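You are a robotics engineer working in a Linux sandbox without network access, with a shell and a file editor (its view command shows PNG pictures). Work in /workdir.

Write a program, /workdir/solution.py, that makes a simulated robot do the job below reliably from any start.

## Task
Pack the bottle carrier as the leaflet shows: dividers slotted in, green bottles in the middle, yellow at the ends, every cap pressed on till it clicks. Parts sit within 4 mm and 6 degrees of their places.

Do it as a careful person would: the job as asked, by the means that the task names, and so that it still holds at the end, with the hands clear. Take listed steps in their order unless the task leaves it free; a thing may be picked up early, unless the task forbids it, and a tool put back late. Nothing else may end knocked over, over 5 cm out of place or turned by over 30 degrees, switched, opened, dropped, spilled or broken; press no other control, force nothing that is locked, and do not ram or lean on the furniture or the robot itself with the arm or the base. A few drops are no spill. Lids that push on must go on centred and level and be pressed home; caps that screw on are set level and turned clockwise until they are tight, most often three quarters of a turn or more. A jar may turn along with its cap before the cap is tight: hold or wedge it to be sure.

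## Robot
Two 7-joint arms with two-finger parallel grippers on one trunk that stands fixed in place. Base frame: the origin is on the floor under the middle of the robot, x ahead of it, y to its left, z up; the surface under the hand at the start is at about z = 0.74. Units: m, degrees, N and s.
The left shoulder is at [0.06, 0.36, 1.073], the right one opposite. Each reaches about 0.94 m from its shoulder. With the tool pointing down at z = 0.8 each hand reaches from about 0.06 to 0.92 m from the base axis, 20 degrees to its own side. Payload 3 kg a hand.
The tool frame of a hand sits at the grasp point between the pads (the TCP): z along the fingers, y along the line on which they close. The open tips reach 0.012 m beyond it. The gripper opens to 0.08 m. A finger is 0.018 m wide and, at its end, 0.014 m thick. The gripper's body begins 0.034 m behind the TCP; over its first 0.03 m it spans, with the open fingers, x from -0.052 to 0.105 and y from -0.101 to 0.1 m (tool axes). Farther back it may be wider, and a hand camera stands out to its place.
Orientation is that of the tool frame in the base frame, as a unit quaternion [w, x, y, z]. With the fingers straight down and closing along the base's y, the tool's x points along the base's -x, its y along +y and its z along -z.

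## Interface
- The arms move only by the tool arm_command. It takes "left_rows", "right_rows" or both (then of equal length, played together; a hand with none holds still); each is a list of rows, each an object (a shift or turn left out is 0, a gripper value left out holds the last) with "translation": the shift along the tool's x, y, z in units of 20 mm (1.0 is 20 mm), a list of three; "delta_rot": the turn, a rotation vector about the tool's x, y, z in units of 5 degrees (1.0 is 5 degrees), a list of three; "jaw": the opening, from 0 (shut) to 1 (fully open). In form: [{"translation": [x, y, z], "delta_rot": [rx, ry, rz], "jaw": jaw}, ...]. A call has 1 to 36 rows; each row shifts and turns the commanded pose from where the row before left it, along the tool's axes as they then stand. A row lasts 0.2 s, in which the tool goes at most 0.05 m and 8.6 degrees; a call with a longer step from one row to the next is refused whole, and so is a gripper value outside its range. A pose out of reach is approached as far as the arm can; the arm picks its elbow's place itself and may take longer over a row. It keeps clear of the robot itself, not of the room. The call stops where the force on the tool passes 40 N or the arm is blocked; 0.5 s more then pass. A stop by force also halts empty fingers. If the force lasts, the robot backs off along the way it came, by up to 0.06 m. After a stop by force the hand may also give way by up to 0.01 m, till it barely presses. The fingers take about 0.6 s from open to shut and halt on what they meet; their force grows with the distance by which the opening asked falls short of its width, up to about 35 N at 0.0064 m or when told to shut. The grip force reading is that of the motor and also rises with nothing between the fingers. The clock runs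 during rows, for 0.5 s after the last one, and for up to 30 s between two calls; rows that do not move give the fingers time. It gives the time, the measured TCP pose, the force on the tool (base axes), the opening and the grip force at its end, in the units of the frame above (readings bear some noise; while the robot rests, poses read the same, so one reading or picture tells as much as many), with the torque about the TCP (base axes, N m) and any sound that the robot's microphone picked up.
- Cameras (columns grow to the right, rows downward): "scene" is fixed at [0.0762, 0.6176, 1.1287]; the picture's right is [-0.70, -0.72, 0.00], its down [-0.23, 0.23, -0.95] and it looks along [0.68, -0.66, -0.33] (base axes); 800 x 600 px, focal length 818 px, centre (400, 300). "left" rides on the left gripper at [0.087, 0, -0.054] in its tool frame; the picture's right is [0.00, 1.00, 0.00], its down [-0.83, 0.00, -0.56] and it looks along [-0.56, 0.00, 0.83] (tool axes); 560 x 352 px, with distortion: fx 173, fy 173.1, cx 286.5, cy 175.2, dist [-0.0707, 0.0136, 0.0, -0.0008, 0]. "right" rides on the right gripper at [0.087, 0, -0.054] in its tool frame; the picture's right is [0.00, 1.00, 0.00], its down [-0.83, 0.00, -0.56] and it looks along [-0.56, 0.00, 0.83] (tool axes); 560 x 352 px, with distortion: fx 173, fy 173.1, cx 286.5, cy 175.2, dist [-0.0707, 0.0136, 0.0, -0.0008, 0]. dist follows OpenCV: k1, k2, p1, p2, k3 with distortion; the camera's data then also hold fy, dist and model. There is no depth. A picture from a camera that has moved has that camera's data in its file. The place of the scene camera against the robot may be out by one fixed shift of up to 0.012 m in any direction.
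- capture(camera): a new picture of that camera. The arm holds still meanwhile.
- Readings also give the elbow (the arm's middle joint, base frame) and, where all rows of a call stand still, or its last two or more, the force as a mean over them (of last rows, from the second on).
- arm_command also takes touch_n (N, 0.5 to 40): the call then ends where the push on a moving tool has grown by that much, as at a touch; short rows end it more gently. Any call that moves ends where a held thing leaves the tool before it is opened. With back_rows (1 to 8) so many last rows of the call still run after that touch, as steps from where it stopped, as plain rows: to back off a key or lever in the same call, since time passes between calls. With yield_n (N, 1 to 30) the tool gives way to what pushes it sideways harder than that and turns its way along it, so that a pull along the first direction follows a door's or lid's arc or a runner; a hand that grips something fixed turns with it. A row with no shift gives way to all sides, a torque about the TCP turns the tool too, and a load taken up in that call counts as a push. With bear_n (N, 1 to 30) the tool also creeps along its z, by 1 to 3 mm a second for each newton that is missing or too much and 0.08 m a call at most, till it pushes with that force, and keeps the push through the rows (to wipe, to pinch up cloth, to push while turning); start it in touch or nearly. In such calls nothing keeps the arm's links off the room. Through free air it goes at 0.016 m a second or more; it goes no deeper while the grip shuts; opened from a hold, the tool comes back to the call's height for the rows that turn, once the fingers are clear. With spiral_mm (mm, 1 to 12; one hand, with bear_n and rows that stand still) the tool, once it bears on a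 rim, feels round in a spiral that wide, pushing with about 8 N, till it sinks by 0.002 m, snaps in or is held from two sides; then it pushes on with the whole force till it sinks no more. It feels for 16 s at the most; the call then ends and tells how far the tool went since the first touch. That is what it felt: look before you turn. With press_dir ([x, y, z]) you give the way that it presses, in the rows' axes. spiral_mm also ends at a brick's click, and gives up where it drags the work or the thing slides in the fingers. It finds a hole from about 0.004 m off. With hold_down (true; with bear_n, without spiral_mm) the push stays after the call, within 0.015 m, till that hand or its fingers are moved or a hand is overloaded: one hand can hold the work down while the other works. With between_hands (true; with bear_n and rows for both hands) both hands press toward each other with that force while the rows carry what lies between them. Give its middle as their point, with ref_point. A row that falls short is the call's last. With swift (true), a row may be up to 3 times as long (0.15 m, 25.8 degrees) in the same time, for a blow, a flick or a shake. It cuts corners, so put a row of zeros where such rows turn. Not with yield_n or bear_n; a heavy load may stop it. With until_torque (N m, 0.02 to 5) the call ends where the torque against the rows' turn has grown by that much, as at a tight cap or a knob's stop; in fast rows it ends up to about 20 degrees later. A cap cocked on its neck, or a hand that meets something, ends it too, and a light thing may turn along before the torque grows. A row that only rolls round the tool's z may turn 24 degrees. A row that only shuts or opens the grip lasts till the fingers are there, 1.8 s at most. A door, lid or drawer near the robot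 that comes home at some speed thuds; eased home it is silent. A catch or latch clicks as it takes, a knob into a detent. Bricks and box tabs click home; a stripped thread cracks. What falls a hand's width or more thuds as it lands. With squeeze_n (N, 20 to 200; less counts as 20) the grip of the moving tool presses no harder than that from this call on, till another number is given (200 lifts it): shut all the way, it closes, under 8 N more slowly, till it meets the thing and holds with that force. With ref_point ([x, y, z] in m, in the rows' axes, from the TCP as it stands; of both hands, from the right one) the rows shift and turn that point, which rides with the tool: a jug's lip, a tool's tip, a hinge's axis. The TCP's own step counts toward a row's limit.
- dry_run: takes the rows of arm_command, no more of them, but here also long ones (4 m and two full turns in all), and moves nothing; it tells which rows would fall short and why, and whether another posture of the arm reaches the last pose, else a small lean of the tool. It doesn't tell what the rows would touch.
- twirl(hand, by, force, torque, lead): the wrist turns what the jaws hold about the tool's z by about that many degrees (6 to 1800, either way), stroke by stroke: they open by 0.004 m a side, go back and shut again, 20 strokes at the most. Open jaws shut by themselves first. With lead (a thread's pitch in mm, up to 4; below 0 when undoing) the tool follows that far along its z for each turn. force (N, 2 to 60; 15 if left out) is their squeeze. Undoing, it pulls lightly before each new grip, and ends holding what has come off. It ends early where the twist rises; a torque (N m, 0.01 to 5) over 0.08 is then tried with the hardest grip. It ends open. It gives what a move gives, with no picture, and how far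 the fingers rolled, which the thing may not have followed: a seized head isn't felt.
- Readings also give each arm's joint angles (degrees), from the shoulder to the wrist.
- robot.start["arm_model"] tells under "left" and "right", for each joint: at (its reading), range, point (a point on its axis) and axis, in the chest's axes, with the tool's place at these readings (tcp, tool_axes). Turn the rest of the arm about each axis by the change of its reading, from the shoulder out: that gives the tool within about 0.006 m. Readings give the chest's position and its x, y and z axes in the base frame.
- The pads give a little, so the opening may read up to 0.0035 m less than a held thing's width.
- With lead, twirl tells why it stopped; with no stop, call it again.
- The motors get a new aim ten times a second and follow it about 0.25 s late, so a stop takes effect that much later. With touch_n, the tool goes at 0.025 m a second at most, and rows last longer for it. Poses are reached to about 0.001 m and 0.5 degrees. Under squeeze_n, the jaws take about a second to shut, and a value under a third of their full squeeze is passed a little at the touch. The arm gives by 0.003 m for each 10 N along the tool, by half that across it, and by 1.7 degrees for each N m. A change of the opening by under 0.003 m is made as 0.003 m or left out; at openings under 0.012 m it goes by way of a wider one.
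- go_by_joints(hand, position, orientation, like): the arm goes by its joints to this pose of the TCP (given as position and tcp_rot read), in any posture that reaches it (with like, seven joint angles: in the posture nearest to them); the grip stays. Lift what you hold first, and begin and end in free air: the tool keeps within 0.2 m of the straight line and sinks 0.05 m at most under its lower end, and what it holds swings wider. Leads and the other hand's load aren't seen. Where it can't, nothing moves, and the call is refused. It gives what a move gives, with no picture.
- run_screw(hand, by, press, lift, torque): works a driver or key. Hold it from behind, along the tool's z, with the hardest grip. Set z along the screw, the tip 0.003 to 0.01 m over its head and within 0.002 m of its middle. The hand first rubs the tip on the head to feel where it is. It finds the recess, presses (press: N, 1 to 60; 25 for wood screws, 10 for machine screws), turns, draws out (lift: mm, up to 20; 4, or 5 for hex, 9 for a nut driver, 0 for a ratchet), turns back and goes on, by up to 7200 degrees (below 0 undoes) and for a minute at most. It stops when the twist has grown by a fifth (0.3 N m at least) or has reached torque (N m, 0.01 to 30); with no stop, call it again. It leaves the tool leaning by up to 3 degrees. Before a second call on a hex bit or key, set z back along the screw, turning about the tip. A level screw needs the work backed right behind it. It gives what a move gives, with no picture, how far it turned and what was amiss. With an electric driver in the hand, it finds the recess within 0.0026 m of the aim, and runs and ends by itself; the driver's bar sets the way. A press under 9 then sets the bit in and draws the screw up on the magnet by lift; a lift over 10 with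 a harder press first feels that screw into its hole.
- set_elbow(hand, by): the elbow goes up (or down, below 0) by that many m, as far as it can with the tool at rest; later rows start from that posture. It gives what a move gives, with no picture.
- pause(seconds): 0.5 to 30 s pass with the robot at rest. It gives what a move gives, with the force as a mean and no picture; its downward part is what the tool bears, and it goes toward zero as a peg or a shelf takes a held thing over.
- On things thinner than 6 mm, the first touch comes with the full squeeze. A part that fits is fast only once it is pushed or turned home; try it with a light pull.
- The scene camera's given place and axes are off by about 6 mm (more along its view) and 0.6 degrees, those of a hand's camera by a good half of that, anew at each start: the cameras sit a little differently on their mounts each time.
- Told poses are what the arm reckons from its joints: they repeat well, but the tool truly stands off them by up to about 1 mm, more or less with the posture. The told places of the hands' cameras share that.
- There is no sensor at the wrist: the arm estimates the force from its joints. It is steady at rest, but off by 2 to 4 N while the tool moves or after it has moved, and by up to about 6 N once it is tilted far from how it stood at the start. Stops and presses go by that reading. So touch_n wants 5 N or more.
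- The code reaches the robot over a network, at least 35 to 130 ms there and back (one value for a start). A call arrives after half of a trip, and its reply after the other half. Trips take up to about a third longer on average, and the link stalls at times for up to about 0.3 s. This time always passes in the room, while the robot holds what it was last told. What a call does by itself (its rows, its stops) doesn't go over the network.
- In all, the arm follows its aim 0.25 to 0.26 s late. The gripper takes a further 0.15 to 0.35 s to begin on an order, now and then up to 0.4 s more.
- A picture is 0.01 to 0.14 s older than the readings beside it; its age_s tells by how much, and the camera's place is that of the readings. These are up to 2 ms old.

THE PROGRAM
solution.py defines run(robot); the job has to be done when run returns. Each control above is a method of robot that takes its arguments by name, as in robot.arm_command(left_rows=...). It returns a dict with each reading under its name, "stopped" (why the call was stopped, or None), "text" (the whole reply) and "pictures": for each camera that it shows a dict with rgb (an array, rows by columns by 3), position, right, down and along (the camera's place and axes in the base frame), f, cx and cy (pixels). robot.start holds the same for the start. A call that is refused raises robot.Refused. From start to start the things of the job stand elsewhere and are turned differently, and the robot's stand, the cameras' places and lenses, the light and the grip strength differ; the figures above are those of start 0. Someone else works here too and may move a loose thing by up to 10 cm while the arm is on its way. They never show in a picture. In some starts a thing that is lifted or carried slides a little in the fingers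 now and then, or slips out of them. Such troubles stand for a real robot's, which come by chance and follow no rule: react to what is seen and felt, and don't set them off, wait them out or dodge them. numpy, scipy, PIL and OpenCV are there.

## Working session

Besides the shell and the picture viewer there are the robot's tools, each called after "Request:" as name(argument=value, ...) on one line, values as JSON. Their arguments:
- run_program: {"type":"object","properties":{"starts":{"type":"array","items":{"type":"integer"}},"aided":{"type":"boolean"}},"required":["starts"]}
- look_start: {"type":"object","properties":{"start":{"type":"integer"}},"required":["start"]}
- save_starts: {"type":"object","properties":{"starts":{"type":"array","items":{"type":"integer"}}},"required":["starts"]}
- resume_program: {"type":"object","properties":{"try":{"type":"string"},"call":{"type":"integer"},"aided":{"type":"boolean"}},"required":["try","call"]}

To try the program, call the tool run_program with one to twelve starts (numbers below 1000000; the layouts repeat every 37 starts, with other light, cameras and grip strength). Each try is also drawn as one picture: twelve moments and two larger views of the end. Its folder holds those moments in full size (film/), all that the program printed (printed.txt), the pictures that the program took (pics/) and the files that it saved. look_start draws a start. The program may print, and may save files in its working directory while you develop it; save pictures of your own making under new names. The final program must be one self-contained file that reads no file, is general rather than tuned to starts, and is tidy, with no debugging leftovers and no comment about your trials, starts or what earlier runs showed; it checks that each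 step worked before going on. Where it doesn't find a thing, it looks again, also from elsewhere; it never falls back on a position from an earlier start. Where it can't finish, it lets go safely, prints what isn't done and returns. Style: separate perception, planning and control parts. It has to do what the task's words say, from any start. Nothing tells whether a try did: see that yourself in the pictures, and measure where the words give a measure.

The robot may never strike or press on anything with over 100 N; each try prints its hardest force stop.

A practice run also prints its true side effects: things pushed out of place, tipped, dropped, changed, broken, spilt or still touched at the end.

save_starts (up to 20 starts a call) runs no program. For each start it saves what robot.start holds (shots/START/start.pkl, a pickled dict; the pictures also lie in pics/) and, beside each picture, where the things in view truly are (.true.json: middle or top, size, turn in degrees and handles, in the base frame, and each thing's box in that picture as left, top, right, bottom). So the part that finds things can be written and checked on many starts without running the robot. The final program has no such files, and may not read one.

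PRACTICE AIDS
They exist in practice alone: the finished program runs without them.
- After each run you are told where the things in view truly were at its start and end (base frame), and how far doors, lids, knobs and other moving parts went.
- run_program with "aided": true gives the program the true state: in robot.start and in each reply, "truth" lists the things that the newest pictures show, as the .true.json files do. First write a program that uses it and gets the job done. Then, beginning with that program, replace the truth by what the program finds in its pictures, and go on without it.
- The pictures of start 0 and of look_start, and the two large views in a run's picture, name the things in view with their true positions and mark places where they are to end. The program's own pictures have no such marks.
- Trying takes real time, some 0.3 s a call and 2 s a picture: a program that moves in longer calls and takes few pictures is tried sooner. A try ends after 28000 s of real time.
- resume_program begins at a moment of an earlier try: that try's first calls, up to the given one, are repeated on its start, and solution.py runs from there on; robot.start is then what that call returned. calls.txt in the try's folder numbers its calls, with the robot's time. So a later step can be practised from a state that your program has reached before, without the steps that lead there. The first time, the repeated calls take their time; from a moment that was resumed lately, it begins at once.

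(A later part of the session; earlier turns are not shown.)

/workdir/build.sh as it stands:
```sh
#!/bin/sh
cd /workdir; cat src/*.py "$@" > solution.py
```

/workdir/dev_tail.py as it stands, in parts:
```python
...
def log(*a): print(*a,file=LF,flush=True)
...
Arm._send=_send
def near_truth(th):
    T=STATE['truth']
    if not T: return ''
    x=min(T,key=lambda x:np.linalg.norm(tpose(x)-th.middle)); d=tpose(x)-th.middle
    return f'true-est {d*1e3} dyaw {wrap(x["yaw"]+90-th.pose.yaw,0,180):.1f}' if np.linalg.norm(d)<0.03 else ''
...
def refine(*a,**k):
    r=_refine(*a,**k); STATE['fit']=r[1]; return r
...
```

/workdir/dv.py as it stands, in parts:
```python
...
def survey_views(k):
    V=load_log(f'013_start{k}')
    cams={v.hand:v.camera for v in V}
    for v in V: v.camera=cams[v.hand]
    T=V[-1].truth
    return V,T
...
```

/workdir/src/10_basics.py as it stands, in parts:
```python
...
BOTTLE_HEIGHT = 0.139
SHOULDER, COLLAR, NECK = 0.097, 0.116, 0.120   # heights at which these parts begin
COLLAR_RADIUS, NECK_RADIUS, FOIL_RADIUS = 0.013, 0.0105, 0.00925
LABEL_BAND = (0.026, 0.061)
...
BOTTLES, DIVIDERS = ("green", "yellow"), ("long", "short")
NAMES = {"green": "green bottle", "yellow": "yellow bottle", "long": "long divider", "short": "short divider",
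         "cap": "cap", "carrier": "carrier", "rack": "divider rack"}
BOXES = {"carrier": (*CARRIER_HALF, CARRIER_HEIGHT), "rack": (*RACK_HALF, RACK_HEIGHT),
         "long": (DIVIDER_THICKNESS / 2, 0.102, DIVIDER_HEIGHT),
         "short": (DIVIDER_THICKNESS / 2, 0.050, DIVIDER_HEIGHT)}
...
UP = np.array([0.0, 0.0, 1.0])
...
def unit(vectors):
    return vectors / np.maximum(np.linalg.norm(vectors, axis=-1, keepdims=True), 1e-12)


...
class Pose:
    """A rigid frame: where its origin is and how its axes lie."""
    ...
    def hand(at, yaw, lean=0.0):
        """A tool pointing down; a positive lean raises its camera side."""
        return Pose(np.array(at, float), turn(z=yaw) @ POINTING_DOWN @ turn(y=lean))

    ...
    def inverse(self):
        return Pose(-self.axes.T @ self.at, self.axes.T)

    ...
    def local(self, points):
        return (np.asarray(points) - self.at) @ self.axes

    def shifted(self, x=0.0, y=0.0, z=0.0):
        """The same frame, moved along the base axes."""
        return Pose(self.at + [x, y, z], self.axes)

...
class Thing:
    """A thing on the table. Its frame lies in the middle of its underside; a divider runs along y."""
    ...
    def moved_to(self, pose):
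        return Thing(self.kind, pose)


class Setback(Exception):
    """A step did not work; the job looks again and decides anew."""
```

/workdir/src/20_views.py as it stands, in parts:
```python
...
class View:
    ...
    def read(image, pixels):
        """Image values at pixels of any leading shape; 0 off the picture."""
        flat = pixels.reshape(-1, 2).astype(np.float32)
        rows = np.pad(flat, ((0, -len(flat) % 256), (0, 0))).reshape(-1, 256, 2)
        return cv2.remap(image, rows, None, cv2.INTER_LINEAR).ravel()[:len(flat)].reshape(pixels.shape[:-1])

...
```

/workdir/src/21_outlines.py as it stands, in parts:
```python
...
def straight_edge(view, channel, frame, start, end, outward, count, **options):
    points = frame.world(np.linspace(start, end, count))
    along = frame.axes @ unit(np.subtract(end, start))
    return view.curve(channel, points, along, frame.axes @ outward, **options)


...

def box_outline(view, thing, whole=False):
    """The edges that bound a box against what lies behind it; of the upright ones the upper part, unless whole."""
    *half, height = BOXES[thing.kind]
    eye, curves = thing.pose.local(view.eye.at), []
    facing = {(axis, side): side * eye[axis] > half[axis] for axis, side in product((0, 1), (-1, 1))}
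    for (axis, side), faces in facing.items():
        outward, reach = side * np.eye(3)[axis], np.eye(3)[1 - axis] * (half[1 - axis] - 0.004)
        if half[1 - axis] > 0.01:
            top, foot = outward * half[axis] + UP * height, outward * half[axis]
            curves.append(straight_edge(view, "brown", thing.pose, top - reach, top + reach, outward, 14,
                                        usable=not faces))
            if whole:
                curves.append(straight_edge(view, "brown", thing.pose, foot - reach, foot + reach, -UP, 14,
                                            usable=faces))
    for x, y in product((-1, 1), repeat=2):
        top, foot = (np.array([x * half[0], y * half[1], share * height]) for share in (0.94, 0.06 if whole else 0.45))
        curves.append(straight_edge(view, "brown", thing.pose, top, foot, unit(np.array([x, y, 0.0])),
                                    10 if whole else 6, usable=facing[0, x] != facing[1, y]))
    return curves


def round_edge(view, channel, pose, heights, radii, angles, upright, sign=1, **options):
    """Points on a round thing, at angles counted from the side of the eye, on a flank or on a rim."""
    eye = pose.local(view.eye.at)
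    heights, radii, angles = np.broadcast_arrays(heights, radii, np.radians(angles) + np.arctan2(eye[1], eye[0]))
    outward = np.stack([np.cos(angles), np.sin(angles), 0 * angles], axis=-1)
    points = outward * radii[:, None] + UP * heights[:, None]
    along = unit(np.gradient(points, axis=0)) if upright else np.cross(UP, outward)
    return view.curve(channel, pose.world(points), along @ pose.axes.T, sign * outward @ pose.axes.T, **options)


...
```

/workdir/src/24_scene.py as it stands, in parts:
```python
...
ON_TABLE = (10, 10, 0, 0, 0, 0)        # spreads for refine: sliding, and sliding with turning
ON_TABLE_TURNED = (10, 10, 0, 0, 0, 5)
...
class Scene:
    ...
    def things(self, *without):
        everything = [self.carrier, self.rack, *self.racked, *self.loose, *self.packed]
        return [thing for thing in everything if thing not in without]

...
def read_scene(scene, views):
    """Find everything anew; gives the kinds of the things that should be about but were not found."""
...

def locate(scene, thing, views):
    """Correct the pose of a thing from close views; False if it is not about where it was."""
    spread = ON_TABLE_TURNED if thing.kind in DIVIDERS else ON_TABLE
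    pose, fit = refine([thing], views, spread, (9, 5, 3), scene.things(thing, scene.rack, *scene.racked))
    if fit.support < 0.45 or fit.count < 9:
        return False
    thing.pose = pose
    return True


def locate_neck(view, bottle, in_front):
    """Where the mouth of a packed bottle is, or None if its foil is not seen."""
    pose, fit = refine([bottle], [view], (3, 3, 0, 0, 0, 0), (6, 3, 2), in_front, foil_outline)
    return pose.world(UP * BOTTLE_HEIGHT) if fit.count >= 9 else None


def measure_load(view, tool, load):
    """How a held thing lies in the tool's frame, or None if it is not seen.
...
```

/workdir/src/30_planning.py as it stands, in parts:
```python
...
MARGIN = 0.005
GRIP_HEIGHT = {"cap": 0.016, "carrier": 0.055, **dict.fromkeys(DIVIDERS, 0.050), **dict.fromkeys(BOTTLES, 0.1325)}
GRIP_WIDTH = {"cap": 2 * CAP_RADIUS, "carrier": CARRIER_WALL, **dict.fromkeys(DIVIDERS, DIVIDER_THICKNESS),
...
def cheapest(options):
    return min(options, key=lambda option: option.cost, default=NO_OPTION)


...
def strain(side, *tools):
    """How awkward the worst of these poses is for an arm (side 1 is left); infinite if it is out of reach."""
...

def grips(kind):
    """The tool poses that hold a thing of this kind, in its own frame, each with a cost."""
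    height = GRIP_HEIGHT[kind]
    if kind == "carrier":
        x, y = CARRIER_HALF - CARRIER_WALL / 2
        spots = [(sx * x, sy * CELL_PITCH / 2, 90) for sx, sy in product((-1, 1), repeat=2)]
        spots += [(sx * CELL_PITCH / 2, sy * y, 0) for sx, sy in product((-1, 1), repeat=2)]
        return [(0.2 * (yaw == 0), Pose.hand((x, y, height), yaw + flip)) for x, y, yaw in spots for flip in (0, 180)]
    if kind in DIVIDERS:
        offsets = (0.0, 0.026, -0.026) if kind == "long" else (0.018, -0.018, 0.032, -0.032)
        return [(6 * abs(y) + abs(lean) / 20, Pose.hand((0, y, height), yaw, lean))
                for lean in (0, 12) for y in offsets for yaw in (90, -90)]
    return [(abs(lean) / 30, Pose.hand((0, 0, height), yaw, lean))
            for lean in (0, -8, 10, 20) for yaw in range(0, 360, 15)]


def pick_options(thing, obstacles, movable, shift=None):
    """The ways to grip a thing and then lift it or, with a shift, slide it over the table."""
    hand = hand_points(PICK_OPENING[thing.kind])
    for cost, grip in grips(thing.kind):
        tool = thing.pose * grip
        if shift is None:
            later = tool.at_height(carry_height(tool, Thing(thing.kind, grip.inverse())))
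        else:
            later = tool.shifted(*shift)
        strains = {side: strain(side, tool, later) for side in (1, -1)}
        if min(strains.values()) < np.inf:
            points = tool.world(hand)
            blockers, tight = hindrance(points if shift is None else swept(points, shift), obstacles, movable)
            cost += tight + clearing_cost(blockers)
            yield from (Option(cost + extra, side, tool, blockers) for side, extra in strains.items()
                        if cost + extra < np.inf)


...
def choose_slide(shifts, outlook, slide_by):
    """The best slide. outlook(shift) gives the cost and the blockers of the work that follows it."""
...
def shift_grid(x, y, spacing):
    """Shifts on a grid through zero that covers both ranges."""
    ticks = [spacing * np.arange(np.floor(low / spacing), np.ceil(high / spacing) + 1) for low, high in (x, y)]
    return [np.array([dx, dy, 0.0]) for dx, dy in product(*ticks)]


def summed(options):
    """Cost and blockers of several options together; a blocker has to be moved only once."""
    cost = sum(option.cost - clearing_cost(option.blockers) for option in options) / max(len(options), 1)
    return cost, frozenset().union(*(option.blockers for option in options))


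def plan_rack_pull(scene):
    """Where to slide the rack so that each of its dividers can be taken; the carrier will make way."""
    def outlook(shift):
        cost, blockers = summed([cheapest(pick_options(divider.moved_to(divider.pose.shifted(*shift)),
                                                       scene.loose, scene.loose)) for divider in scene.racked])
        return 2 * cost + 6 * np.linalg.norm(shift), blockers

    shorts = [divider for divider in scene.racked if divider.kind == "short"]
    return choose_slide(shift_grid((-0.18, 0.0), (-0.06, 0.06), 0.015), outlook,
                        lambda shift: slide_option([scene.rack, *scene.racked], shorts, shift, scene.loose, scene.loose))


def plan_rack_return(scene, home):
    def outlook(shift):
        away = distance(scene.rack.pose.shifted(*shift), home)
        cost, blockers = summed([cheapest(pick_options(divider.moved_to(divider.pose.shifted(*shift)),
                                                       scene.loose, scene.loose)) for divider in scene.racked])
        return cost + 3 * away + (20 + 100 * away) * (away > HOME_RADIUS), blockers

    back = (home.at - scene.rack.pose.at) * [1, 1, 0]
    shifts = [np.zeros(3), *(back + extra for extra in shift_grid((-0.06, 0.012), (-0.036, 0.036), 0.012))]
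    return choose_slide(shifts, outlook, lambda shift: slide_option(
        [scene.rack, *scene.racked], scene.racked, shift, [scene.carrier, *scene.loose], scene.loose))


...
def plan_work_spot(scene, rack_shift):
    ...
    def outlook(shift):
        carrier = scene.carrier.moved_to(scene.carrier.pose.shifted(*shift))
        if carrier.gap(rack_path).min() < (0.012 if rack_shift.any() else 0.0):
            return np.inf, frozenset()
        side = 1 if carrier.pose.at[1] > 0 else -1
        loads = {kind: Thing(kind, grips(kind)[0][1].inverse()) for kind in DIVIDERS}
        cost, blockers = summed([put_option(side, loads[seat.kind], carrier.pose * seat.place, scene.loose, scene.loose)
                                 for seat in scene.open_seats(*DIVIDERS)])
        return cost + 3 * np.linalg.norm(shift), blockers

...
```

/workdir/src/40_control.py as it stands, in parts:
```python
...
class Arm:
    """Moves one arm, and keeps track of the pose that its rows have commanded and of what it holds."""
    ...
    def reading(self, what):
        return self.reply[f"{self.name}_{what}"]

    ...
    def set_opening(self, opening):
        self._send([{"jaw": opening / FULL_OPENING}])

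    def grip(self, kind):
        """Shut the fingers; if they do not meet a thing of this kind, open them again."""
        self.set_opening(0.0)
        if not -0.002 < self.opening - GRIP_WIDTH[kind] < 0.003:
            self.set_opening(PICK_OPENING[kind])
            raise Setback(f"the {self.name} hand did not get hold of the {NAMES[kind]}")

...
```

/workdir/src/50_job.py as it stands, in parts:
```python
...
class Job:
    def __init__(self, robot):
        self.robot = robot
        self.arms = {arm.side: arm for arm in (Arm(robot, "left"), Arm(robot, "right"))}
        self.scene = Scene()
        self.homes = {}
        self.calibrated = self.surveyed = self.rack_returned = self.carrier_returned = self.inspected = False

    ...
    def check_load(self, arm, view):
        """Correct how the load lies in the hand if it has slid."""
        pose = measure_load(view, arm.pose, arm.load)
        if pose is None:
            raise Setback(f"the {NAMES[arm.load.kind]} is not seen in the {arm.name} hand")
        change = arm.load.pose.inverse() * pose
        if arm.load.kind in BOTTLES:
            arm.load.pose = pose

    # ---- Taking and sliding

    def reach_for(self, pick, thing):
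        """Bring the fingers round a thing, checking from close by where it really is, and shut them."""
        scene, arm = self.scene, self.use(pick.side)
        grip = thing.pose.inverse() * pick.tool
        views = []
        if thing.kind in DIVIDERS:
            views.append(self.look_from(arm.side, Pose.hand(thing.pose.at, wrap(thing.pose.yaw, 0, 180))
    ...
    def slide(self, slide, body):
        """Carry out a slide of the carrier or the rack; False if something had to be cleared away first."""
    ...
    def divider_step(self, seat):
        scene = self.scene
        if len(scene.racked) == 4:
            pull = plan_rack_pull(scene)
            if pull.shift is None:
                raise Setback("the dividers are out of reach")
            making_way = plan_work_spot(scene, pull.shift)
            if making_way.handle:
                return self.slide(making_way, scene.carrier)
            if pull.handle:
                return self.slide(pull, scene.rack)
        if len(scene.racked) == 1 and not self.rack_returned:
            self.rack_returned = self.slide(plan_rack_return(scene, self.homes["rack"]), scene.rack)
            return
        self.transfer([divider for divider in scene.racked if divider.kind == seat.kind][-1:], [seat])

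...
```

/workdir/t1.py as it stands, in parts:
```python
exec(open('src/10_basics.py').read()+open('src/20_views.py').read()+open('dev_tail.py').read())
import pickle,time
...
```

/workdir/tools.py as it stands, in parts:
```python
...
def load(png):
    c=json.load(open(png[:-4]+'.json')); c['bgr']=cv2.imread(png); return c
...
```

View /workdir/tmp/a.png

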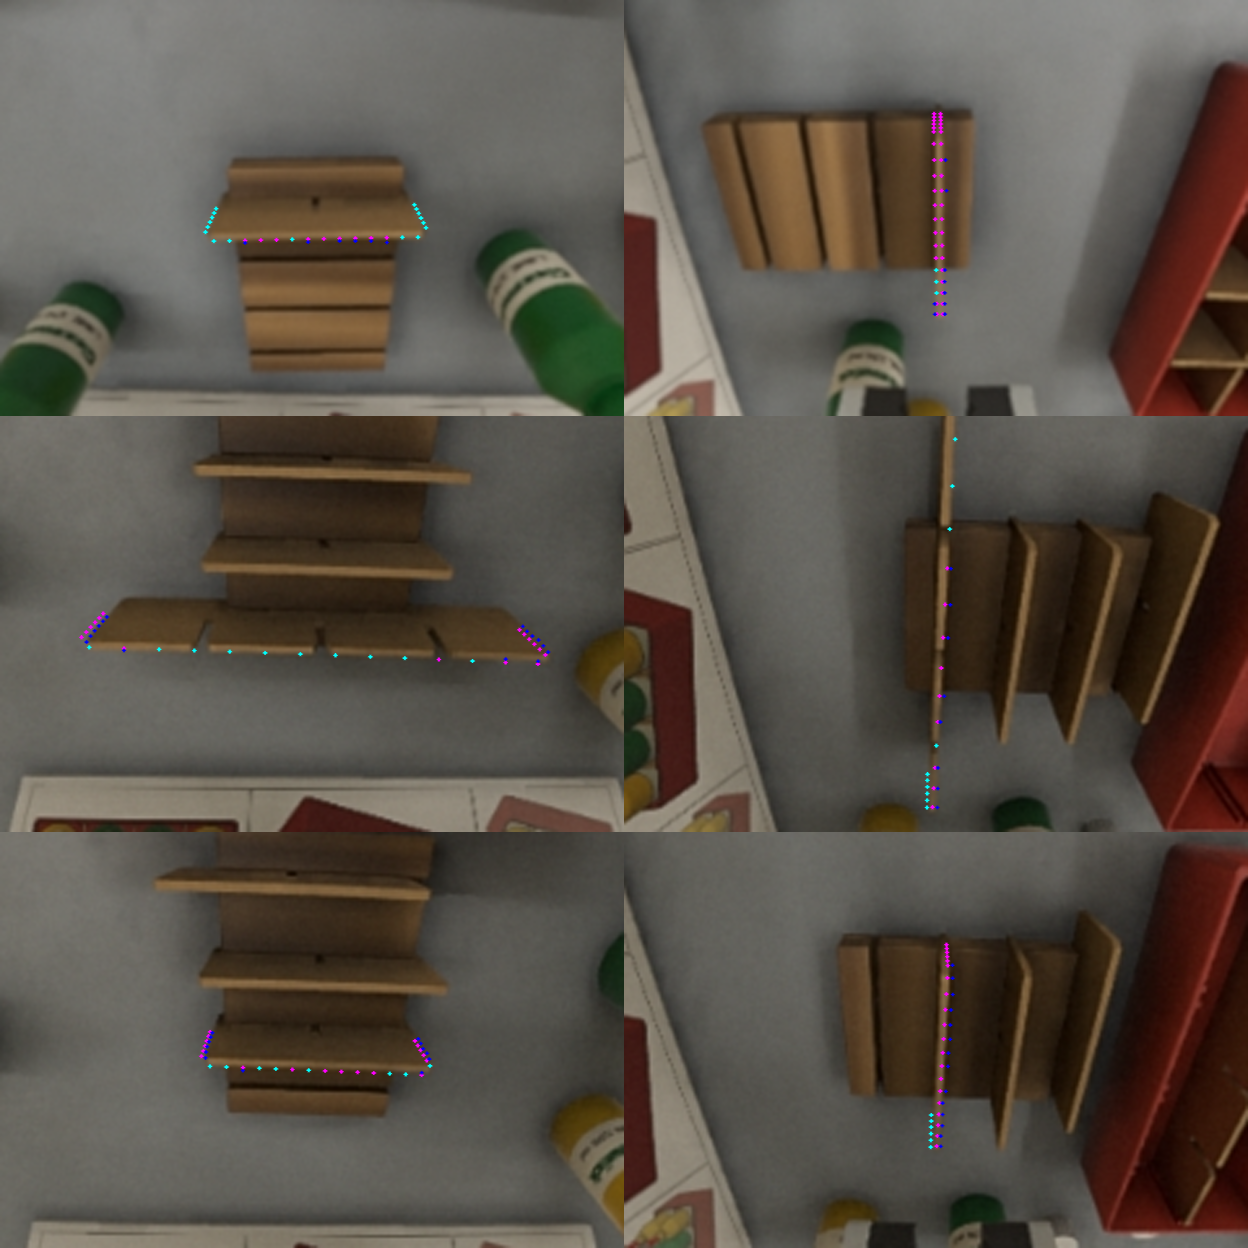

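```bash
cd /workdir && cat > ed.py <<'EOF'
def sub(f,a,b):
    f=[p for p in __import__('glob').glob(f'/workdir/src/{f}*')][0] if f[0].isdigit() else f
    s=open(f).read(); assert s.count(a)==1,(f,a,s.count(a)); open(f,'w').write(s.replace(a,b))
def between(f,a,b,new):
    """replace from the start of a up to (not including) b"""
    f=[p for p in __import__('glob').glob(f'/workdir/src/{f}*')][0] if f[0].isdigit() else f
    s=open(f).read(); assert s.count(a)==1,(f,a,s.count(a)); i=s.index(a); j=s.index(b,i+1) if b else len(s)
    open(f,'w').write(s[:i]+new+s[j:])
EOF
python3 - <<'EOF'
from ed import *
sub('10','0.097, 0.116, 0.120 ','0.097, 0.116, 0.122 ')
sub('10','0.013, 0.0105, 0.00925','0.013, 0.0101, 0.00925')
sub('30','dict.fromkeys(BOTTLES, 0.1325)','dict.fromkeys(BOTTLES, 0.137)')
sub('40','< 0.003:\n            self.set_opening(PICK','< 0.007:\n            self.set_opening(PICK')
between('21','def box_outline','def round_edge','''def facing_sides(view, thing):
    """For each upright side of a box, given as (axis, sign): whether it faces the eye."""
    eye = thing.pose.local(view.eye.at)
    return {(axis, side): side * eye[axis] > BOXES[thing.kind][axis] for axis, side in product((0, 1), (-1, 1))}


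def box_ends(view, thing, low=0.45):
    """The upright edges that bound a box against what lies behind it, from this share of its height up."""
    (*half, height), facing = BOXES[thing.kind], facing_sides(view, thing)
    return [straight_edge(view, "brown", thing.pose, *([x * half[0], y * half[1], z * height] for z in (0.94, low)),
                          unit(np.array([x, y, 0.0])), round(11 * (1 - low)), usable=facing[0, x] != facing[1, y])
            for x, y in product((-1, 1), repeat=2)]


def box_outline(view, thing, whole=False):
    """The edges that bound a box against what lies behind it; unless whole, only those of its upper part."""
    *half, height = BOXES[thing.kind]
    curves = box_ends(view, thing, 0.06 if whole else 0.45)
    for (axis, side), faces in facing_sides(view, thing).items():
        outward, reach = side * np.eye(3)[axis], np.eye(3)[1 - axis] * (half[1 - axis] - 0.004)
        if half[1 - axis] > 0.01:
            top, foot = outward * half[axis] + UP * height, outward * half[axis]
            curves.append(straight_edge(view, "brown", thing.pose, top - reach, top + reach, outward, 14,
                                        usable=not faces))
            if whole:
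                curves.append(straight_edge(view, "brown", thing.pose, foot - reach, foot + reach, -UP, 14,
                                            usable=faces))
    return curves


''')
between('24','def locate(','def locate_neck','''def locate(scene, thing, views):
    """Correct the pose of a thing from close views; False if it is not about where it was.

    Of a divider, whose top hardly shows against the rack, the first view has to show both ends.
    """
    others = scene.things(thing, scene.rack, *scene.racked)
    pose, fit = refine([thing], views, ON_TABLE_TURNED if thing.kind in DIVIDERS else ON_TABLE, (9, 5, 3), others)
    if thing.kind in DIVIDERS:
        _, fit = refine([thing.moved_to(pose)], views[:1], (0.5, 0.5, 0, 0, 0, 0), (3,), others, box_ends)
    if fit.support < 0.55 or fit.count < 7:
        return False
    thing.pose = pose
    return True


''')
sub('30','''def grips(kind):''','''def grips(kind, sliding=False):''')
sub('30','''(0.0, 0.026, -0.026) if kind == "long" else''','''(0.0, 0.026, -0.026) if kind == "long" or sliding else''')
sub('30','in grips(thing.kind):','in grips(thing.kind, shift is not None):')
sub('30','''def summed(''','''def rack_shifts(rack, low, high):
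    """The rack follows a divider only across that divider's face, as its slots are open at the ends."""
    return [shift[0] * rack.pose.axes[:, 0] for shift in shift_grid((low, high), (0, 0), 0.01)]


def summed(''')
sub('30','shift_grid((-0.18, 0.0), (-0.06, 0.06), 0.015), outlook','rack_shifts(scene.rack, -0.2, 0.0), outlook')
between('30','    back = (home.at - scene.rack.pose.at)','    return choose_slide(shifts, outlook, lambda','')
sub('30','return choose_slide(shifts, outlook, lambda','return choose_slide(rack_shifts(scene.rack, 0.0, 0.2), outlook, lambda')
between('50','        pose = measure_load(view','    # ---- Taking','''        if arm.load.kind in DIVIDERS:
            return
        pose = measure_load(view, arm.pose, arm.load)
        if pose is None:
            raise Setback(f"the {NAMES[arm.load.kind]} is not seen in the {arm.name} hand")
        if arm.load.kind in BOTTLES:
            arm.load.pose = pose

''')
sub('50','''        if len(scene.racked) == 4:
''','''        if not self.rack_pulled:
''')
sub('50','''            if pull.handle:
                return self.slide(pull, scene.rack)
''','''            self.rack_pulled = self.slide(pull, scene.rack)
            return
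''')
sub('50','self.calibrated = self.surveyed = self.rack_returned = self.carrier_returned = self.inspected = False','''self.calibrated = self.surveyed = self.inspected = False
        self.rack_pulled = self.rack_returned = self.carrier_returned = False''')
sub('dev_tail.py','''def near_truth(th):''','''_grip=Arm.grip
def _g(self,kind):
    try: return _grip(self,kind)
    finally: log(f'    grip {kind} w {self.opening} at {self.pose.at*1e3} F {self.reading("gripper_force")}')
Arm.grip=_g
def near_truth(th):''')
EOF
python3 t7.py 2>&1 | grep -v '^ *g[LR]' | cut -c1-150; ./build.sh dev_tail.py
```

```text
37 [] 5.3s
  rack inf None [] 0.4s
Traceback (most recent call last):
  File "/workdir/t7.py", line 10, in <module>
    w=plan_work_spot(sc,r.shift); print('  work %.2f'%w.cost,w.shift,names(w.blockers),f'{time.time()-t:.1f}s'); t=time.time()
  File "<string>", line 1104, in plan_work_spot
  File "<string>", line 879, in swept
TypeError: unsupported operand type(s) for *: 'NoneType' and 'NoneType'
```

```bash
cd /workdir && cat > t11.py <<'EOF'
exec(open('dv.py').read())
V,T=survey_views(37); sc=Scene(); read_scene(sc,V)
for d in sc.racked:
    print(d.kind,d.pose.xy)
    for dx in (-0.06,-0.1,-0.14):
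        sh=np.array([dx,0,0])
        print('  ',dx,[(round(o.cost,1),o.side,len(o.blockers)) for o in sorted(pick_options(d,sc.loose,sc.loose,sh),key=lambda o:o.cost)[:3]], cheapest(pick_options(d.moved_to(d.pose.shifted(*sh)),sc.loose,sc.loose)).cost)
for x in np.arange(0.76,0.9,0.02): print(round(x,2),[round(strain(-1,Pose.hand((x,y,0.795),90,l)),2) for y in (0,-0.03,-0.06) for l in (0,)])
EOF
python3 t11.py
```

```text
short [ 0.79 -0.02]
   -0.06 [] 0.1769006756689543
   -0.1 [] 0.1616708989892104
   -0.14 [] 0.14111552866310706
short [ 0.82 -0.02]
   -0.06 [] 0.48087614360256375
   -0.1 [] 0.16218794377167448
   -0.14 [] 0.1621749611459811
short [ 0.86 -0.02]
   -0.06 [] inf
   -0.1 [] 0.4321850702920042
   -0.14 [] 0.16269166212173578
long [ 0.89 -0.02]
   -0.06 [] inf
   -0.1 [] inf
   -0.14 [] 0.1893726978682663
0.76 [np.float64(0.35), np.float64(0.21), np.float64(0.07)]
0.78 [inf, inf, np.float64(0.25)]
0.8 [inf, inf, inf]
0.82 [inf, inf, inf]
0.84 [inf, inf, inf]
0.86 [inf, inf, inf]
0.88 [inf, inf, inf]
0.9 [inf, inf, inf]
```

```bash
cd /workdir && python3 - <<'EOF'
from ed import *
between('30','''        offsets = (0.0, 0.026''','''    return [(abs(lean) / 30''','''        offsets = (0.0, 0.02, 0.035) if kind == "long" or sliding else (0.018, 0.032)
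        return [(6 * abs(y) + abs(lean) / 20, Pose.hand((0, y, height), yaw, lean))
                for lean in (0, 12, -12, 24) for y in {*offsets, *np.negative(offsets)} for yaw in (90, -90)]
''')
sub('30','{*offsets, *np.negative(offsets)}','np.union1d(offsets, np.negative(offsets))')
sub('30','''loads = {kind: Thing(kind, grips(kind)[0][1].inverse()) for kind in DIVIDERS}''','''loads = {kind: Thing(kind, min(grips(kind), key=lambda grip: grip[0])[1].inverse()) for kind in DIVIDERS}''')
EOF
python3 t7.py 2>&1 | cut -c1-170; ./build.sh dev_tail.py
```

```text
37 [] 5.6s
  rack 2.30 [-0.13 -0.   -0.  ] [] 1.0s
  work 1.66 [-0.12  0.02  0.  ] ['c[0.59 0.01]'] 3.2s
  back 1.28 [0.1 0.  0. ] [] 0.3s
  pack 1.30 [-0.04 -0.  ] [] ['c[ 0.66 -0.14]'] 0.7s
   gL0.0 gL0.0 gR0.0 gR0.6 yL0.0 yR0.0 yR0.1 yL0.7 cL0.0 cR0.0 cL0.0 cR0.0 cR0.0 cL0.0 5.0s
39 [] 5.2s
  rack 1.02 [-0.06 -0.   -0.  ] [] 1.4s
  work 0.47 [-0.06  0.02  0.  ] [] 1.5s
  back 0.54 [0.06 0.   0.  ] [] 0.4s
  pack 0.31 [0. 0.] [] [] 0.5s
   gR0.0 gR0.0 gL0.0 gL0.3 yR0.0 yR0.0 yL0.0 yL0.4 cR0.0 cL0.0 cR0.0 cR0.0 cR0.0 cL0.0 cR0.1 cL0.1 7.1s
40 [] 4.9s
  rack 3.34 [-0.09 -0.   -0.  ] ['g[0.77 0.12]'] 1.6s
  work 0.55 [-0.08  0.02  0.  ] [] 1.7s
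  back 0.53 [0.07 0.   0.  ] [] 0.4s
  pack 0.30 [-0.02  0.  ] [] [] 0.3s
   gR0.0 gL0.2 gR0.5 yR0.0 yL0.0 yL0.0 yR0.2 cR0.0 cL0.0 cL0.0 cL0.0 cR0.0 cR0.0 cL0.0 cR0.0 8.0s
42 [] 5.1s
  rack 3.97 [-0.15  0.   -0.  ] ['y[0.8  0.12]'] 1.4s
  work 2.70 [-0.12 -0.02  0.  ] ['c[0.48 0.03]', 'c[0.53 0.1 ]'] 3.1s
  back 0.66 [ 0.12 -0.    0.  ] [] 0.4s
  pack 0.30 [-0.04 -0.  ] [] [] 0.4s
   gR0.0 gL0.0 gL0.0 gR0.2 yR0.0 yR0.0 yL0.2 cR0.0 cL0.0 cR0.0 cL0.0 cR0.0 cR0.5 4.1s
44 [] 5.3s
  rack 3.43 [-0.1   0.02 -0.  ] ['y[ 0.74 -0.12]'] 1.9s
  work 1.61 [-0.1  -0.02  0.  ] ['c[0.52 0.05]'] 3.6s
  back 0.50 [ 0.08 -0.01  0.  ] [] 0.4s
  pack 0.30 [-0.02  0.  ] [] [] 0.4s
   gR0.0 gR0.0 gL0.0 gL0.0 yL0.0 yL0.3 yR0.3 cR0.0 cL0.0 cR0.0 cL0.0 cR0.0 cR0.0 cL0.0 6.1s
48 [] 5.2s
  rack 1.11 [-0.02 -0.   -0.  ] [] 1.6s
  work 0.28 [-0.02  0.    0.  ] [] 0.8s
  div long 1.3162991826378392 []
  back 0.17 [0. 0. 0.] [] 0.2s
  pack 0.12 [-0.02  0.  ] [] [] 0.3s
   gL0.0 gL0.0 gR0.0 gR0.0 yL0.0 yL0.2 yR0.4 yL0.8 cL0.0 cR0.0 cL0.0 cL0.0 cL0.0 cR0.0 cR0.0 cL0.3 6.3s
50 [] 4.2s
  rack 3.02 [-0.08  0.   -0.  ] ['g[ 0.79 -0.21]'] 1.6s
  work 0.45 [-0.06 -0.04  0.  ] [] 1.4s
  back 0.41 [ 0.08 -0.    0.  ] [] 0.3s
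  pack 0.30 [0.02 0.  ] [] [] 0.5s
   gR0.0 gL0.0 gL0.2 yR0.0 yL0.0 yR0.3 yL0.9 cR0.0 cR0.0 cR0.0 cL0.0 cR0.0 cL0.0 cL0.0 cL0.3 6.6s
52 [] 5.2s
  rack 1.00 [-0.06 -0.   -0.  ] [] 1.3s
  work 0.42 [-0.06 -0.02  0.  ] [] 0.9s
  back 0.35 [0.06 0.   0.  ] [] 0.4s
  pack 0.32 [-0.02  0.  ] [] [] 0.4s
   gR0.0 gL0.0 gR0.2 gL0.1 yR0.0 yR0.0 yL0.0 yL0.2 cR0.0 cL0.0 cR0.0 cR0.0 cR0.0 cL0.0 cL0.1 cR0.5 7.4s
53 [] 5.3s
  rack 1.71 [-0.06  0.   -0.  ] [] 2.1s
  work 0.34 [-0.04  0.    0.  ] [] 1.1s
  back 0.72 [ 0.06 -0.    0.  ] [] 0.4s
  pack 0.30 [ 0.   -0.02] [] [] 0.5s
   gL0.0 gL0.0 gR0.0 gR0.6 yL0.0 yL0.0 yR0.0 yR0.7 cL0.0 cR0.0 cL0.0 cL0.0 cL0.0 cR0.0 cL0.0 cR0.0 7.6s
```

Request:
run_program(starts=[0,2,3,5,7,11], aided=true)

```text
start 0: the program ran to its end; ended at 437 s after 219 calls; force stops 0; side effects: none; picture: runs/016_start0/film.png
truly, at the start (base frame, m): long divider middle [0.889, -0.022, 0.773], turned -88.0 degrees; short divider middle [0.787, -0.025, 0.773], turned -88.0 degrees; short divider middle [0.821, -0.024, 0.773], turned -88.0 degrees; short divider middle [0.855, -0.023, 0.773], turned -88.0 degrees; refill bottle middle [0.718, 0.194, 0.809], turned -72.0 degrees; refill bottle middle [0.832, 0.122, 0.809], turned -29.0 degrees; refill bottle middle [0.685, 0.331, 0.809], turned -15.0 degrees; refill bottle middle [0.792, 0.323, 0.809], turned 78.0 degrees; refill bottle middle [0.74, -0.179, 0.809], turned 96.0 degrees; refill bottle middle [0.847, -0.21, 0.809], turned 169.0 degrees; refill bottle middle [0.689, -0.318, 0.809], turned -164.0 degrees; refill bottle middle [0.803, -0.325, 0.809], turned -103.0 degrees; bottle cap middle [0.588, 0.014, 0.751], turned 177.0 degrees; bottle cap middle [0.549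, 0.225, 0.751], turned 131.0 degrees; bottle cap middle [0.572, 0.167, 0.751], turned -39.0 degrees; bottle cap middle [0.584, 0.365, 0.751], turned -23.0 degrees
truly, at the end (base frame, m): long divider middle [0.656, 0.0, 0.772], turned -90.0 degrees; short divider middle [0.655, -0.053, 0.772], turned 180.0 degrees; short divider middle [0.656, 0.052, 0.772], turned 0.0 degrees; short divider middle [0.655, 0.0, 0.772], turned 180.0 degrees; refill bottle middle [0.718, 0.194, 0.809], turned -72.0 degrees; refill bottle middle [0.832, 0.122, 0.809], turned -29.0 degrees; refill bottle middle [0.685, 0.331, 0.809], turned -15.0 degrees; refill bottle middle [0.792, 0.323, 0.809], turned 78.0 degrees; refill bottle middle [0.74, -0.179, 0.809], turned 96.0 degrees; refill bottle middle [0.847, -0.21, 0.809], turned 169.0 degrees; refill bottle middle [0.689, -0.318, 0.809], turned -164.0 degrees; refill bottle middle [0.803, -0.325, 0.809], turned -103.0 degrees; bottle cap middle [0.408, 0.021, 0.751], turned -93.0 degrees; bottle cap middle [0.549, 0.225, 0.751], turned 131.0 degrees; bottle cap middle [0.572, 0.167, 0.751], turned -39.0 degrees; bottle cap middle [0.584, 0.365, 0.751], turned -23.0 degrees
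!! call 147 look 40 in clear_away: what is in the way cannot be gripped
Looking again: what is in the way cannot be gripped.
!! call 164 look 48 in clear_away: what is in the way cannot be gripped
Looking again: what is in the way cannot be gripped.
!! call 182 look 56 in clear_away: what is in the way cannot be gripped
Looking again: what is in the way cannot be gripped.
!! call 200 look 64 in clear_away: what is in the way cannot be gripped
Looking again: what is in the way cannot be gripped.
!! call 218 look 72 in clear_away: what is in the way cannot be gripped
Looking again: what is in the way cannot be gripped.
calls 219 looks 73

start 2: the program ran to its end; ended at 340 s after 236 calls; force stops 0; side effects: bc short2 is still touched; picture: runs/016_start2/film.png
truly, at the start (base frame, m): long divider middle [0.833, -0.024, 0.773], turned -89.0 degrees; short divider middle [0.731, -0.025, 0.773], turned -89.0 degrees; short divider middle [0.765, -0.025, 0.773], turned -89.0 degrees; short divider middle [0.799, -0.024, 0.773], turned -89.0 degrees; refill bottle middle [0.706, 0.13, 0.809], turned -91.0 degrees; refill bottle middle [0.807, 0.139, 0.809], turned -151.0 degrees; refill bottle middle [0.669, 0.237, 0.809], turned 44.0 degrees; refill bottle middle [0.823, 0.228, 0.809], turned 47.0 degrees; refill bottle middle [0.615, -0.226, 0.809], turned 85.0 degrees; refill bottle middle [0.747, -0.244, 0.809], turned 147.0 degrees; refill bottle middle [0.606, -0.351, 0.809], turned -146.0 degrees; refill bottle middle [0.706, -0.401, 0.809], turned -142.0 degrees; bottle cap middle [0.492, -0.005, 0.751], turned -139.0 degrees; bottle cap middle [0.576, 0.122, 0.751], turned -55.0 degrees; bottle cap middle [0.64, 0.148, 0.751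], turned 96.0 degrees; bottle cap middle [0.452, 0.148, 0.751], turned -167.0 degrees
truly, at the end (base frame, m): long divider middle [0.579, -0.03, 0.772], turned -90.0 degrees; short divider middle [0.672, -0.028, 0.773], turned -93.0 degrees; short divider middle [0.706, -0.028, 0.773], turned -92.0 degrees; short divider middle [0.423, -0.421, 1.129], turned 180.0 degrees; refill bottle middle [0.706, 0.13, 0.809], turned -91.0 degrees; refill bottle middle [0.807, 0.139, 0.809], turned -151.0 degrees; refill bottle middle [0.669, 0.237, 0.809], turned 44.0 degrees; refill bottle middle [0.823, 0.228, 0.809], turned 47.0 degrees; refill bottle middle [0.615, -0.226, 0.809], turned 85.0 degrees; refill bottle middle [0.747, -0.244, 0.809], turned 147.0 degrees; refill bottle middle [0.606, -0.351, 0.809], turned -146.0 degrees; refill bottle middle [0.706, -0.401, 0.809], turned -142.0 degrees; bottle cap middle [0.492, -0.005, 0.751], turned -139.0 degrees; bottle cap middle [0.576, 0.122, 0.751], turned -55.0 degrees; bottle cap middle [0.64, 0.148, 0.751], turned 96.0 degrees; bottle cap middle [0.452, 0.148, 0.751], turned -167.0 degrees
!! call 110 look 30 in insert: the short divider does not go in
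Looking again: the short divider does not go in.
!! call 147 look 37 in insert: the short divider does not go in
Looking again: the short divider does not go in.
!! call 188 look 44 in insert: the short divider does not go in
Looking again: the short divider does not go in.
!! call 225 look 51 in insert: the short divider does not go in
Looking again: the short divider does not go in.
!! call 235 look 55 in insert: the carrier is not where it was
Looking again: the carrier is not where it was.
calls 236 looks 56

start 3: the program ran to its end; ended at 533 s after 262 calls; force stops 0; side effects: bc bottle1 is still touched; picture: runs/016_start3/film.png
truly, at the start (base frame, m): long divider middle [0.846, 0.001, 0.773], turned -87.0 degrees; short divider middle [0.744, -0.004, 0.773], turned -87.0 degrees; short divider middle [0.778, -0.002, 0.773], turned -87.0 degrees; short divider middle [0.812, 0.0, 0.773], turned -87.0 degrees; refill bottle middle [0.774, 0.119, 0.809], turned -117.0 degrees; refill bottle middle [0.735, 0.203, 0.809], turned -52.0 degrees; refill bottle middle [0.645, 0.324, 0.809], turned 23.0 degrees; refill bottle middle [0.811, 0.283, 0.809], turned 49.0 degrees; refill bottle middle [0.628, -0.192, 0.809], turned 113.0 degrees; refill bottle middle [0.824, -0.15, 0.809], turned 166.0 degrees; refill bottle middle [0.655, -0.286, 0.809], turned -153.0 degrees; refill bottle middle [0.815, -0.245, 0.809], turned -151.0 degrees; bottle cap middle [0.66, 0.192, 0.751], turned 41.0 degrees; bottle cap middle [0.551, 0.212, 0.751], turned 110.0 degrees; bottle cap middle [0.442, 0.247, 0.751], turned -123.0 degrees; bottle cap middle [0.625, 0.254, 0.751], turned 103.0 degrees
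truly, at the end (base frame, m): long divider middle [0.622, 0.0, 0.772], turned -91.0 degrees; short divider middle [0.621, -0.052, 0.772], turned 179.0 degrees; short divider middle [0.623, 0.052, 0.772], turned -1.0 degrees; short divider middle [0.623, 0.0, 0.772], turned -1.0 degrees; refill bottle middle [0.597, 0.027, 0.813], turned -148.0 degrees; refill bottle middle [0.419, 0.421, 1.081], turned 9.0 degrees; refill bottle middle [0.645, 0.324, 0.809], turned 23.0 degrees; refill bottle middle [0.647, 0.027, 0.813], turned 49.0 degrees; refill bottle middle [0.646, -0.08, 0.813], turned 112.0 degrees; refill bottle middle [0.595, -0.027, 0.813], turned -165.0 degrees; refill bottle middle [0.649, -0.027, 0.813], turned -124.0 degrees; refill bottle middle [0.815, -0.245, 0.809], turned -151.0 degrees; bottle cap middle [0.66, 0.192, 0.751], turned 41.0 degrees; bottle cap middle [0.551, 0.212, 0.751], turned 110.0 degrees; bottle cap middle [0.442, 0.247, 0.751], turned -123.0 degrees; bottle cap middle [0.625, 0.254, 0.751], turned 103.0 degrees
!! call 225 look 58 in insert: the carrier is not where it was
Looking again: the carrier is not where it was.
!! call 234 look 62 in insert: the carrier is not where it was
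Looking again: the carrier is not where it was.
!! call 243 look 66 in insert: the carrier is not where it was
Looking again: the carrier is not where it was.
!! call 252 look 70 in insert: the carrier is not where it was
Looking again: the carrier is not where it was.
!! call 261 look 74 in insert: the carrier is not where it was
Looking again: the carrier is not where it was.
calls 262 looks 75

start 5: the program ran to its end; ended at 628 s after 305 calls; force stops 0; side effects: bc bottle4 is still touched; picture: runs/016_start5/film.png
truly, at the start (base frame, m): long divider middle [0.867, -0.001, 0.773], turned -90.0 degrees; short divider middle [0.765, -0.001, 0.773], turned -90.0 degrees; short divider middle [0.799, -0.001, 0.773], turned -90.0 degrees; short divider middle [0.833, -0.001, 0.773], turned -90.0 degrees; refill bottle middle [0.63, 0.163, 0.809], turned 129.0 degrees; refill bottle middle [0.797, 0.118, 0.809], turned -28.0 degrees; refill bottle middle [0.808, 0.204, 0.809], turned -27.0 degrees; refill bottle middle [0.752, 0.295, 0.809], turned 68.0 degrees; refill bottle middle [0.632, -0.157, 0.809], turned 99.0 degrees; refill bottle middle [0.781, -0.137, 0.809], turned 159.0 degrees; refill bottle middle [0.638, -0.328, 0.809], turned -163.0 degrees; refill bottle middle [0.682, -0.248, 0.809], turned -92.0 degrees; bottle cap middle [0.481, 0.03, 0.751], turned -25.0 degrees; bottle cap middle [0.529, 0.106, 0.751], turned -138.0 degrees; bottle cap middle [0.513, 0.182, 0.751], turned 127.0 degrees; bottle cap middle [0.562, 0.396, 0.751], turned 15.0 degrees
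truly, at the end (base frame, m): long divider middle [0.606, 0.001, 0.772], turned -89.0 degrees; short divider middle [0.607, -0.052, 0.772], turned 1.0 degrees; short divider middle [0.605, 0.053, 0.772], turned 1.0 degrees; short divider middle [0.606, 0.0, 0.772], turned 1.0 degrees; refill bottle middle [0.631, 0.027, 0.813], turned 134.0 degrees; refill bottle middle [0.628, 0.081, 0.813], turned -74.0 degrees; refill bottle middle [0.808, 0.204, 0.809], turned -27.0 degrees; refill bottle middle [0.579, 0.028, 0.813], turned 69.0 degrees; refill bottle middle [0.42, -0.42, 1.082], turned 42.0 degrees; refill bottle middle [0.632, -0.024, 0.813], turned 151.0 degrees; refill bottle middle [0.581, -0.027, 0.813], turned -132.0 degrees; refill bottle middle [0.682, -0.248, 0.809], turned -92.0 degrees; bottle cap middle [0.425, 0.109, 0.751], turned -27.0 degrees; bottle cap middle [0.564, 0.24, 0.751], turned 162.0 degrees; bottle cap middle [0.513, 0.182, 0.751], turned 127.0 degrees; bottle cap middle [0.562, 0.396, 0.751], turned 15.0 degrees
!! call 35 look 15 in take: the cap is not where it was
Looking again: the cap is not where it was.
!! call 228 look 62 in take: the green bottle slipped out of the right hand
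Looking again: the green bottle slipped out of the right hand.
!! call 286 look 80 in insert: the carrier is not where it was
Looking again: the carrier is not where it was.
!! call 295 look 84 in insert: the carrier is not where it was
Looking again: the carrier is not where it was.
!! call 304 look 88 in insert: the carrier is not where it was
Looking again: the carrier is not where it was.
calls 305 looks 89

start 7: the program ran to its end; ended at 613 s after 280 calls; force stops 0; side effects: bc bottle1 is still touched; picture: runs/016_start7/film.png
truly, at the start (base frame, m): long divider middle [0.85, -0.018, 0.773], turned -99.0 degrees; short divider middle [0.749, -0.002, 0.773], turned -99.0 degrees; short divider middle [0.783, -0.007, 0.773], turned -99.0 degrees; short divider middle [0.817, -0.012, 0.773], turned -99.0 degrees; refill bottle middle [0.634, 0.2, 0.809], turned -125.0 degrees; refill bottle middle [0.803, 0.161, 0.809], turned 66.0 degrees; refill bottle middle [0.687, 0.275, 0.809], turned 9.0 degrees; refill bottle middle [0.759, 0.298, 0.809], turned 67.0 degrees; refill bottle middle [0.74, -0.116, 0.809], turned 93.0 degrees; refill bottle middle [0.65, -0.169, 0.809], turned 146.0 degrees; refill bottle middle [0.643, -0.272, 0.809], turned 155.0 degrees; refill bottle middle [0.817, -0.177, 0.809], turned -147.0 degrees; bottle cap middle [0.472, 0.116, 0.751], turned 23.0 degrees; bottle cap middle [0.52, 0.05, 0.751], turned 170.0 degrees; bottle cap middle [0.401, 0.202, 0.751], turned 74.0 degrees; bottle cap middle [0.441, 0.319, 0.751], turned -56.0 degrees
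truly, at the end (base frame, m): long divider middle [0.622, 0.0, 0.772], turned -89.0 degrees; short divider middle [0.623, -0.052, 0.772], turned -179.0 degrees; short divider middle [0.621, 0.053, 0.772], turned 1.0 degrees; short divider middle [0.622, 0.0, 0.772], turned -180.0 degrees; refill bottle middle [0.648, 0.026, 0.813], turned -154.0 degrees; refill bottle middle [0.411, 0.421, 1.082], turned 81.0 degrees; refill bottle middle [0.646, 0.079, 0.813], turned 10.0 degrees; refill bottle middle [0.595, 0.027, 0.813], turned 68.0 degrees; refill bottle middle [0.596, -0.079, 0.813], turned 109.0 degrees; refill bottle middle [0.595, -0.028, 0.813], turned 147.0 degrees; refill bottle middle [0.647, -0.027, 0.813], turned 140.0 degrees; refill bottle middle [0.817, -0.177, 0.809], turned -147.0 degrees; bottle cap middle [0.472, 0.116, 0.751], turned 23.0 degrees; bottle cap middle [0.524, 0.2, 0.751], turned 140.0 degrees; bottle cap middle [0.401, 0.202, 0.751], turned 74.0 degrees; bottle cap middle [0.441, 0.319, 0.751], turned -56.0 degrees
!! call 249 look 64 in insert: the carrier is not where it was
Looking again: the carrier is not where it was.
!! call 258 look 68 in insert: the carrier is not where it was
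Looking again: the carrier is not where it was.
!! call 267 look 72 in insert: the carrier is not where it was
Looking again: the carrier is not where it was.
!! call 273 look 75 in insert: the carrier is not where it was
Looking again: the carrier is not where it was.
!! call 279 look 78 in insert: the carrier is not where it was
Looking again: the carrier is not where it was.
calls 280 looks 79

start 11: the program ran to its end; ended at 245 s after 141 calls; force stops 0; side effects: none; picture: runs/016_start11/film.png
truly, at the start (base frame, m): long divider middle [0.839, 0.095, 0.773], turned -89.0 degrees; short divider middle [0.737, 0.093, 0.773], turned -89.0 degrees; short divider middle [0.771, 0.094, 0.773], turned -89.0 degrees; short divider middle [0.805, 0.094, 0.773], turned -89.0 degrees; refill bottle middle [0.667, 0.305, 0.809], turned -107.0 degrees; refill bottle middle [0.817, 0.302, 0.809], turned -43.0 degrees; refill bottle middle [0.643, 0.398, 0.809], turned 8.0 degrees; refill bottle middle [0.776, 0.431, 0.809], turned 53.0 degrees; refill bottle middle [0.784, -0.001, 0.809], turned 104.0 degrees; refill bottle middle [0.681, -0.1, 0.809], turned 165.0 degrees; refill bottle middle [0.683, -0.208, 0.809], turned -177.0 degrees; refill bottle middle [0.819, -0.184, 0.809], turned -114.0 degrees; bottle cap middle [0.474, 0.151, 0.751], turned -113.0 degrees; bottle cap middle [0.414, 0.174, 0.751], turned 119.0 degrees; bottle cap middle [0.562, 0.267, 0.751], turned -131.0 degrees; bottle cap middle [0.537, 0.428, 0.751], turned -179.0 degrees
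truly, at the end (base frame, m): long divider middle [0.82, 0.094, 0.773], turned -90.0 degrees; short divider middle [0.718, 0.094, 0.773], turned -90.0 degrees; short divider middle [0.753, 0.094, 0.773], turned -90.0 degrees; short divider middle [0.786, 0.094, 0.773], turned -90.0 degrees; refill bottle middle [0.667, 0.305, 0.809], turned -107.0 degrees; refill bottle middle [0.817, 0.302, 0.809], turned -43.0 degrees; refill bottle middle [0.643, 0.398, 0.809], turned 8.0 degrees; refill bottle middle [0.776, 0.431, 0.809], turned 53.0 degrees; refill bottle middle [0.784, -0.001, 0.809], turned 104.0 degrees; refill bottle middle [0.681, -0.1, 0.809], turned 165.0 degrees; refill bottle middle [0.683, -0.208, 0.809], turned -177.0 degrees; refill bottle middle [0.819, -0.184, 0.809], turned -114.0 degrees; bottle cap middle [0.474, 0.151, 0.751], turned -113.0 degrees; bottle cap middle [0.414, 0.174, 0.751], turned 119.0 degrees; bottle cap middle [0.562, 0.267, 0.751], turned -131.0 degrees; bottle cap middle [0.537, 0.428, 0.751], turned -179.0 degrees
!! call 52 look 19 in take: the long divider is not where it was
Looking again: the long divider is not where it was.
!! call 74 look 29 in take: the long divider is not where it was
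Looking again: the long divider is not where it was.
!! call 96 look 39 in take: the long divider is not where it was
Looking again: the long divider is not where it was.
!! call 118 look 49 in take: the long divider is not where it was
Looking again: the long divider is not where it was.
!! call 140 look 59 in take: the long divider is not where it was
Looking again: the long divider is not where it was.
calls 141 looks 60
```

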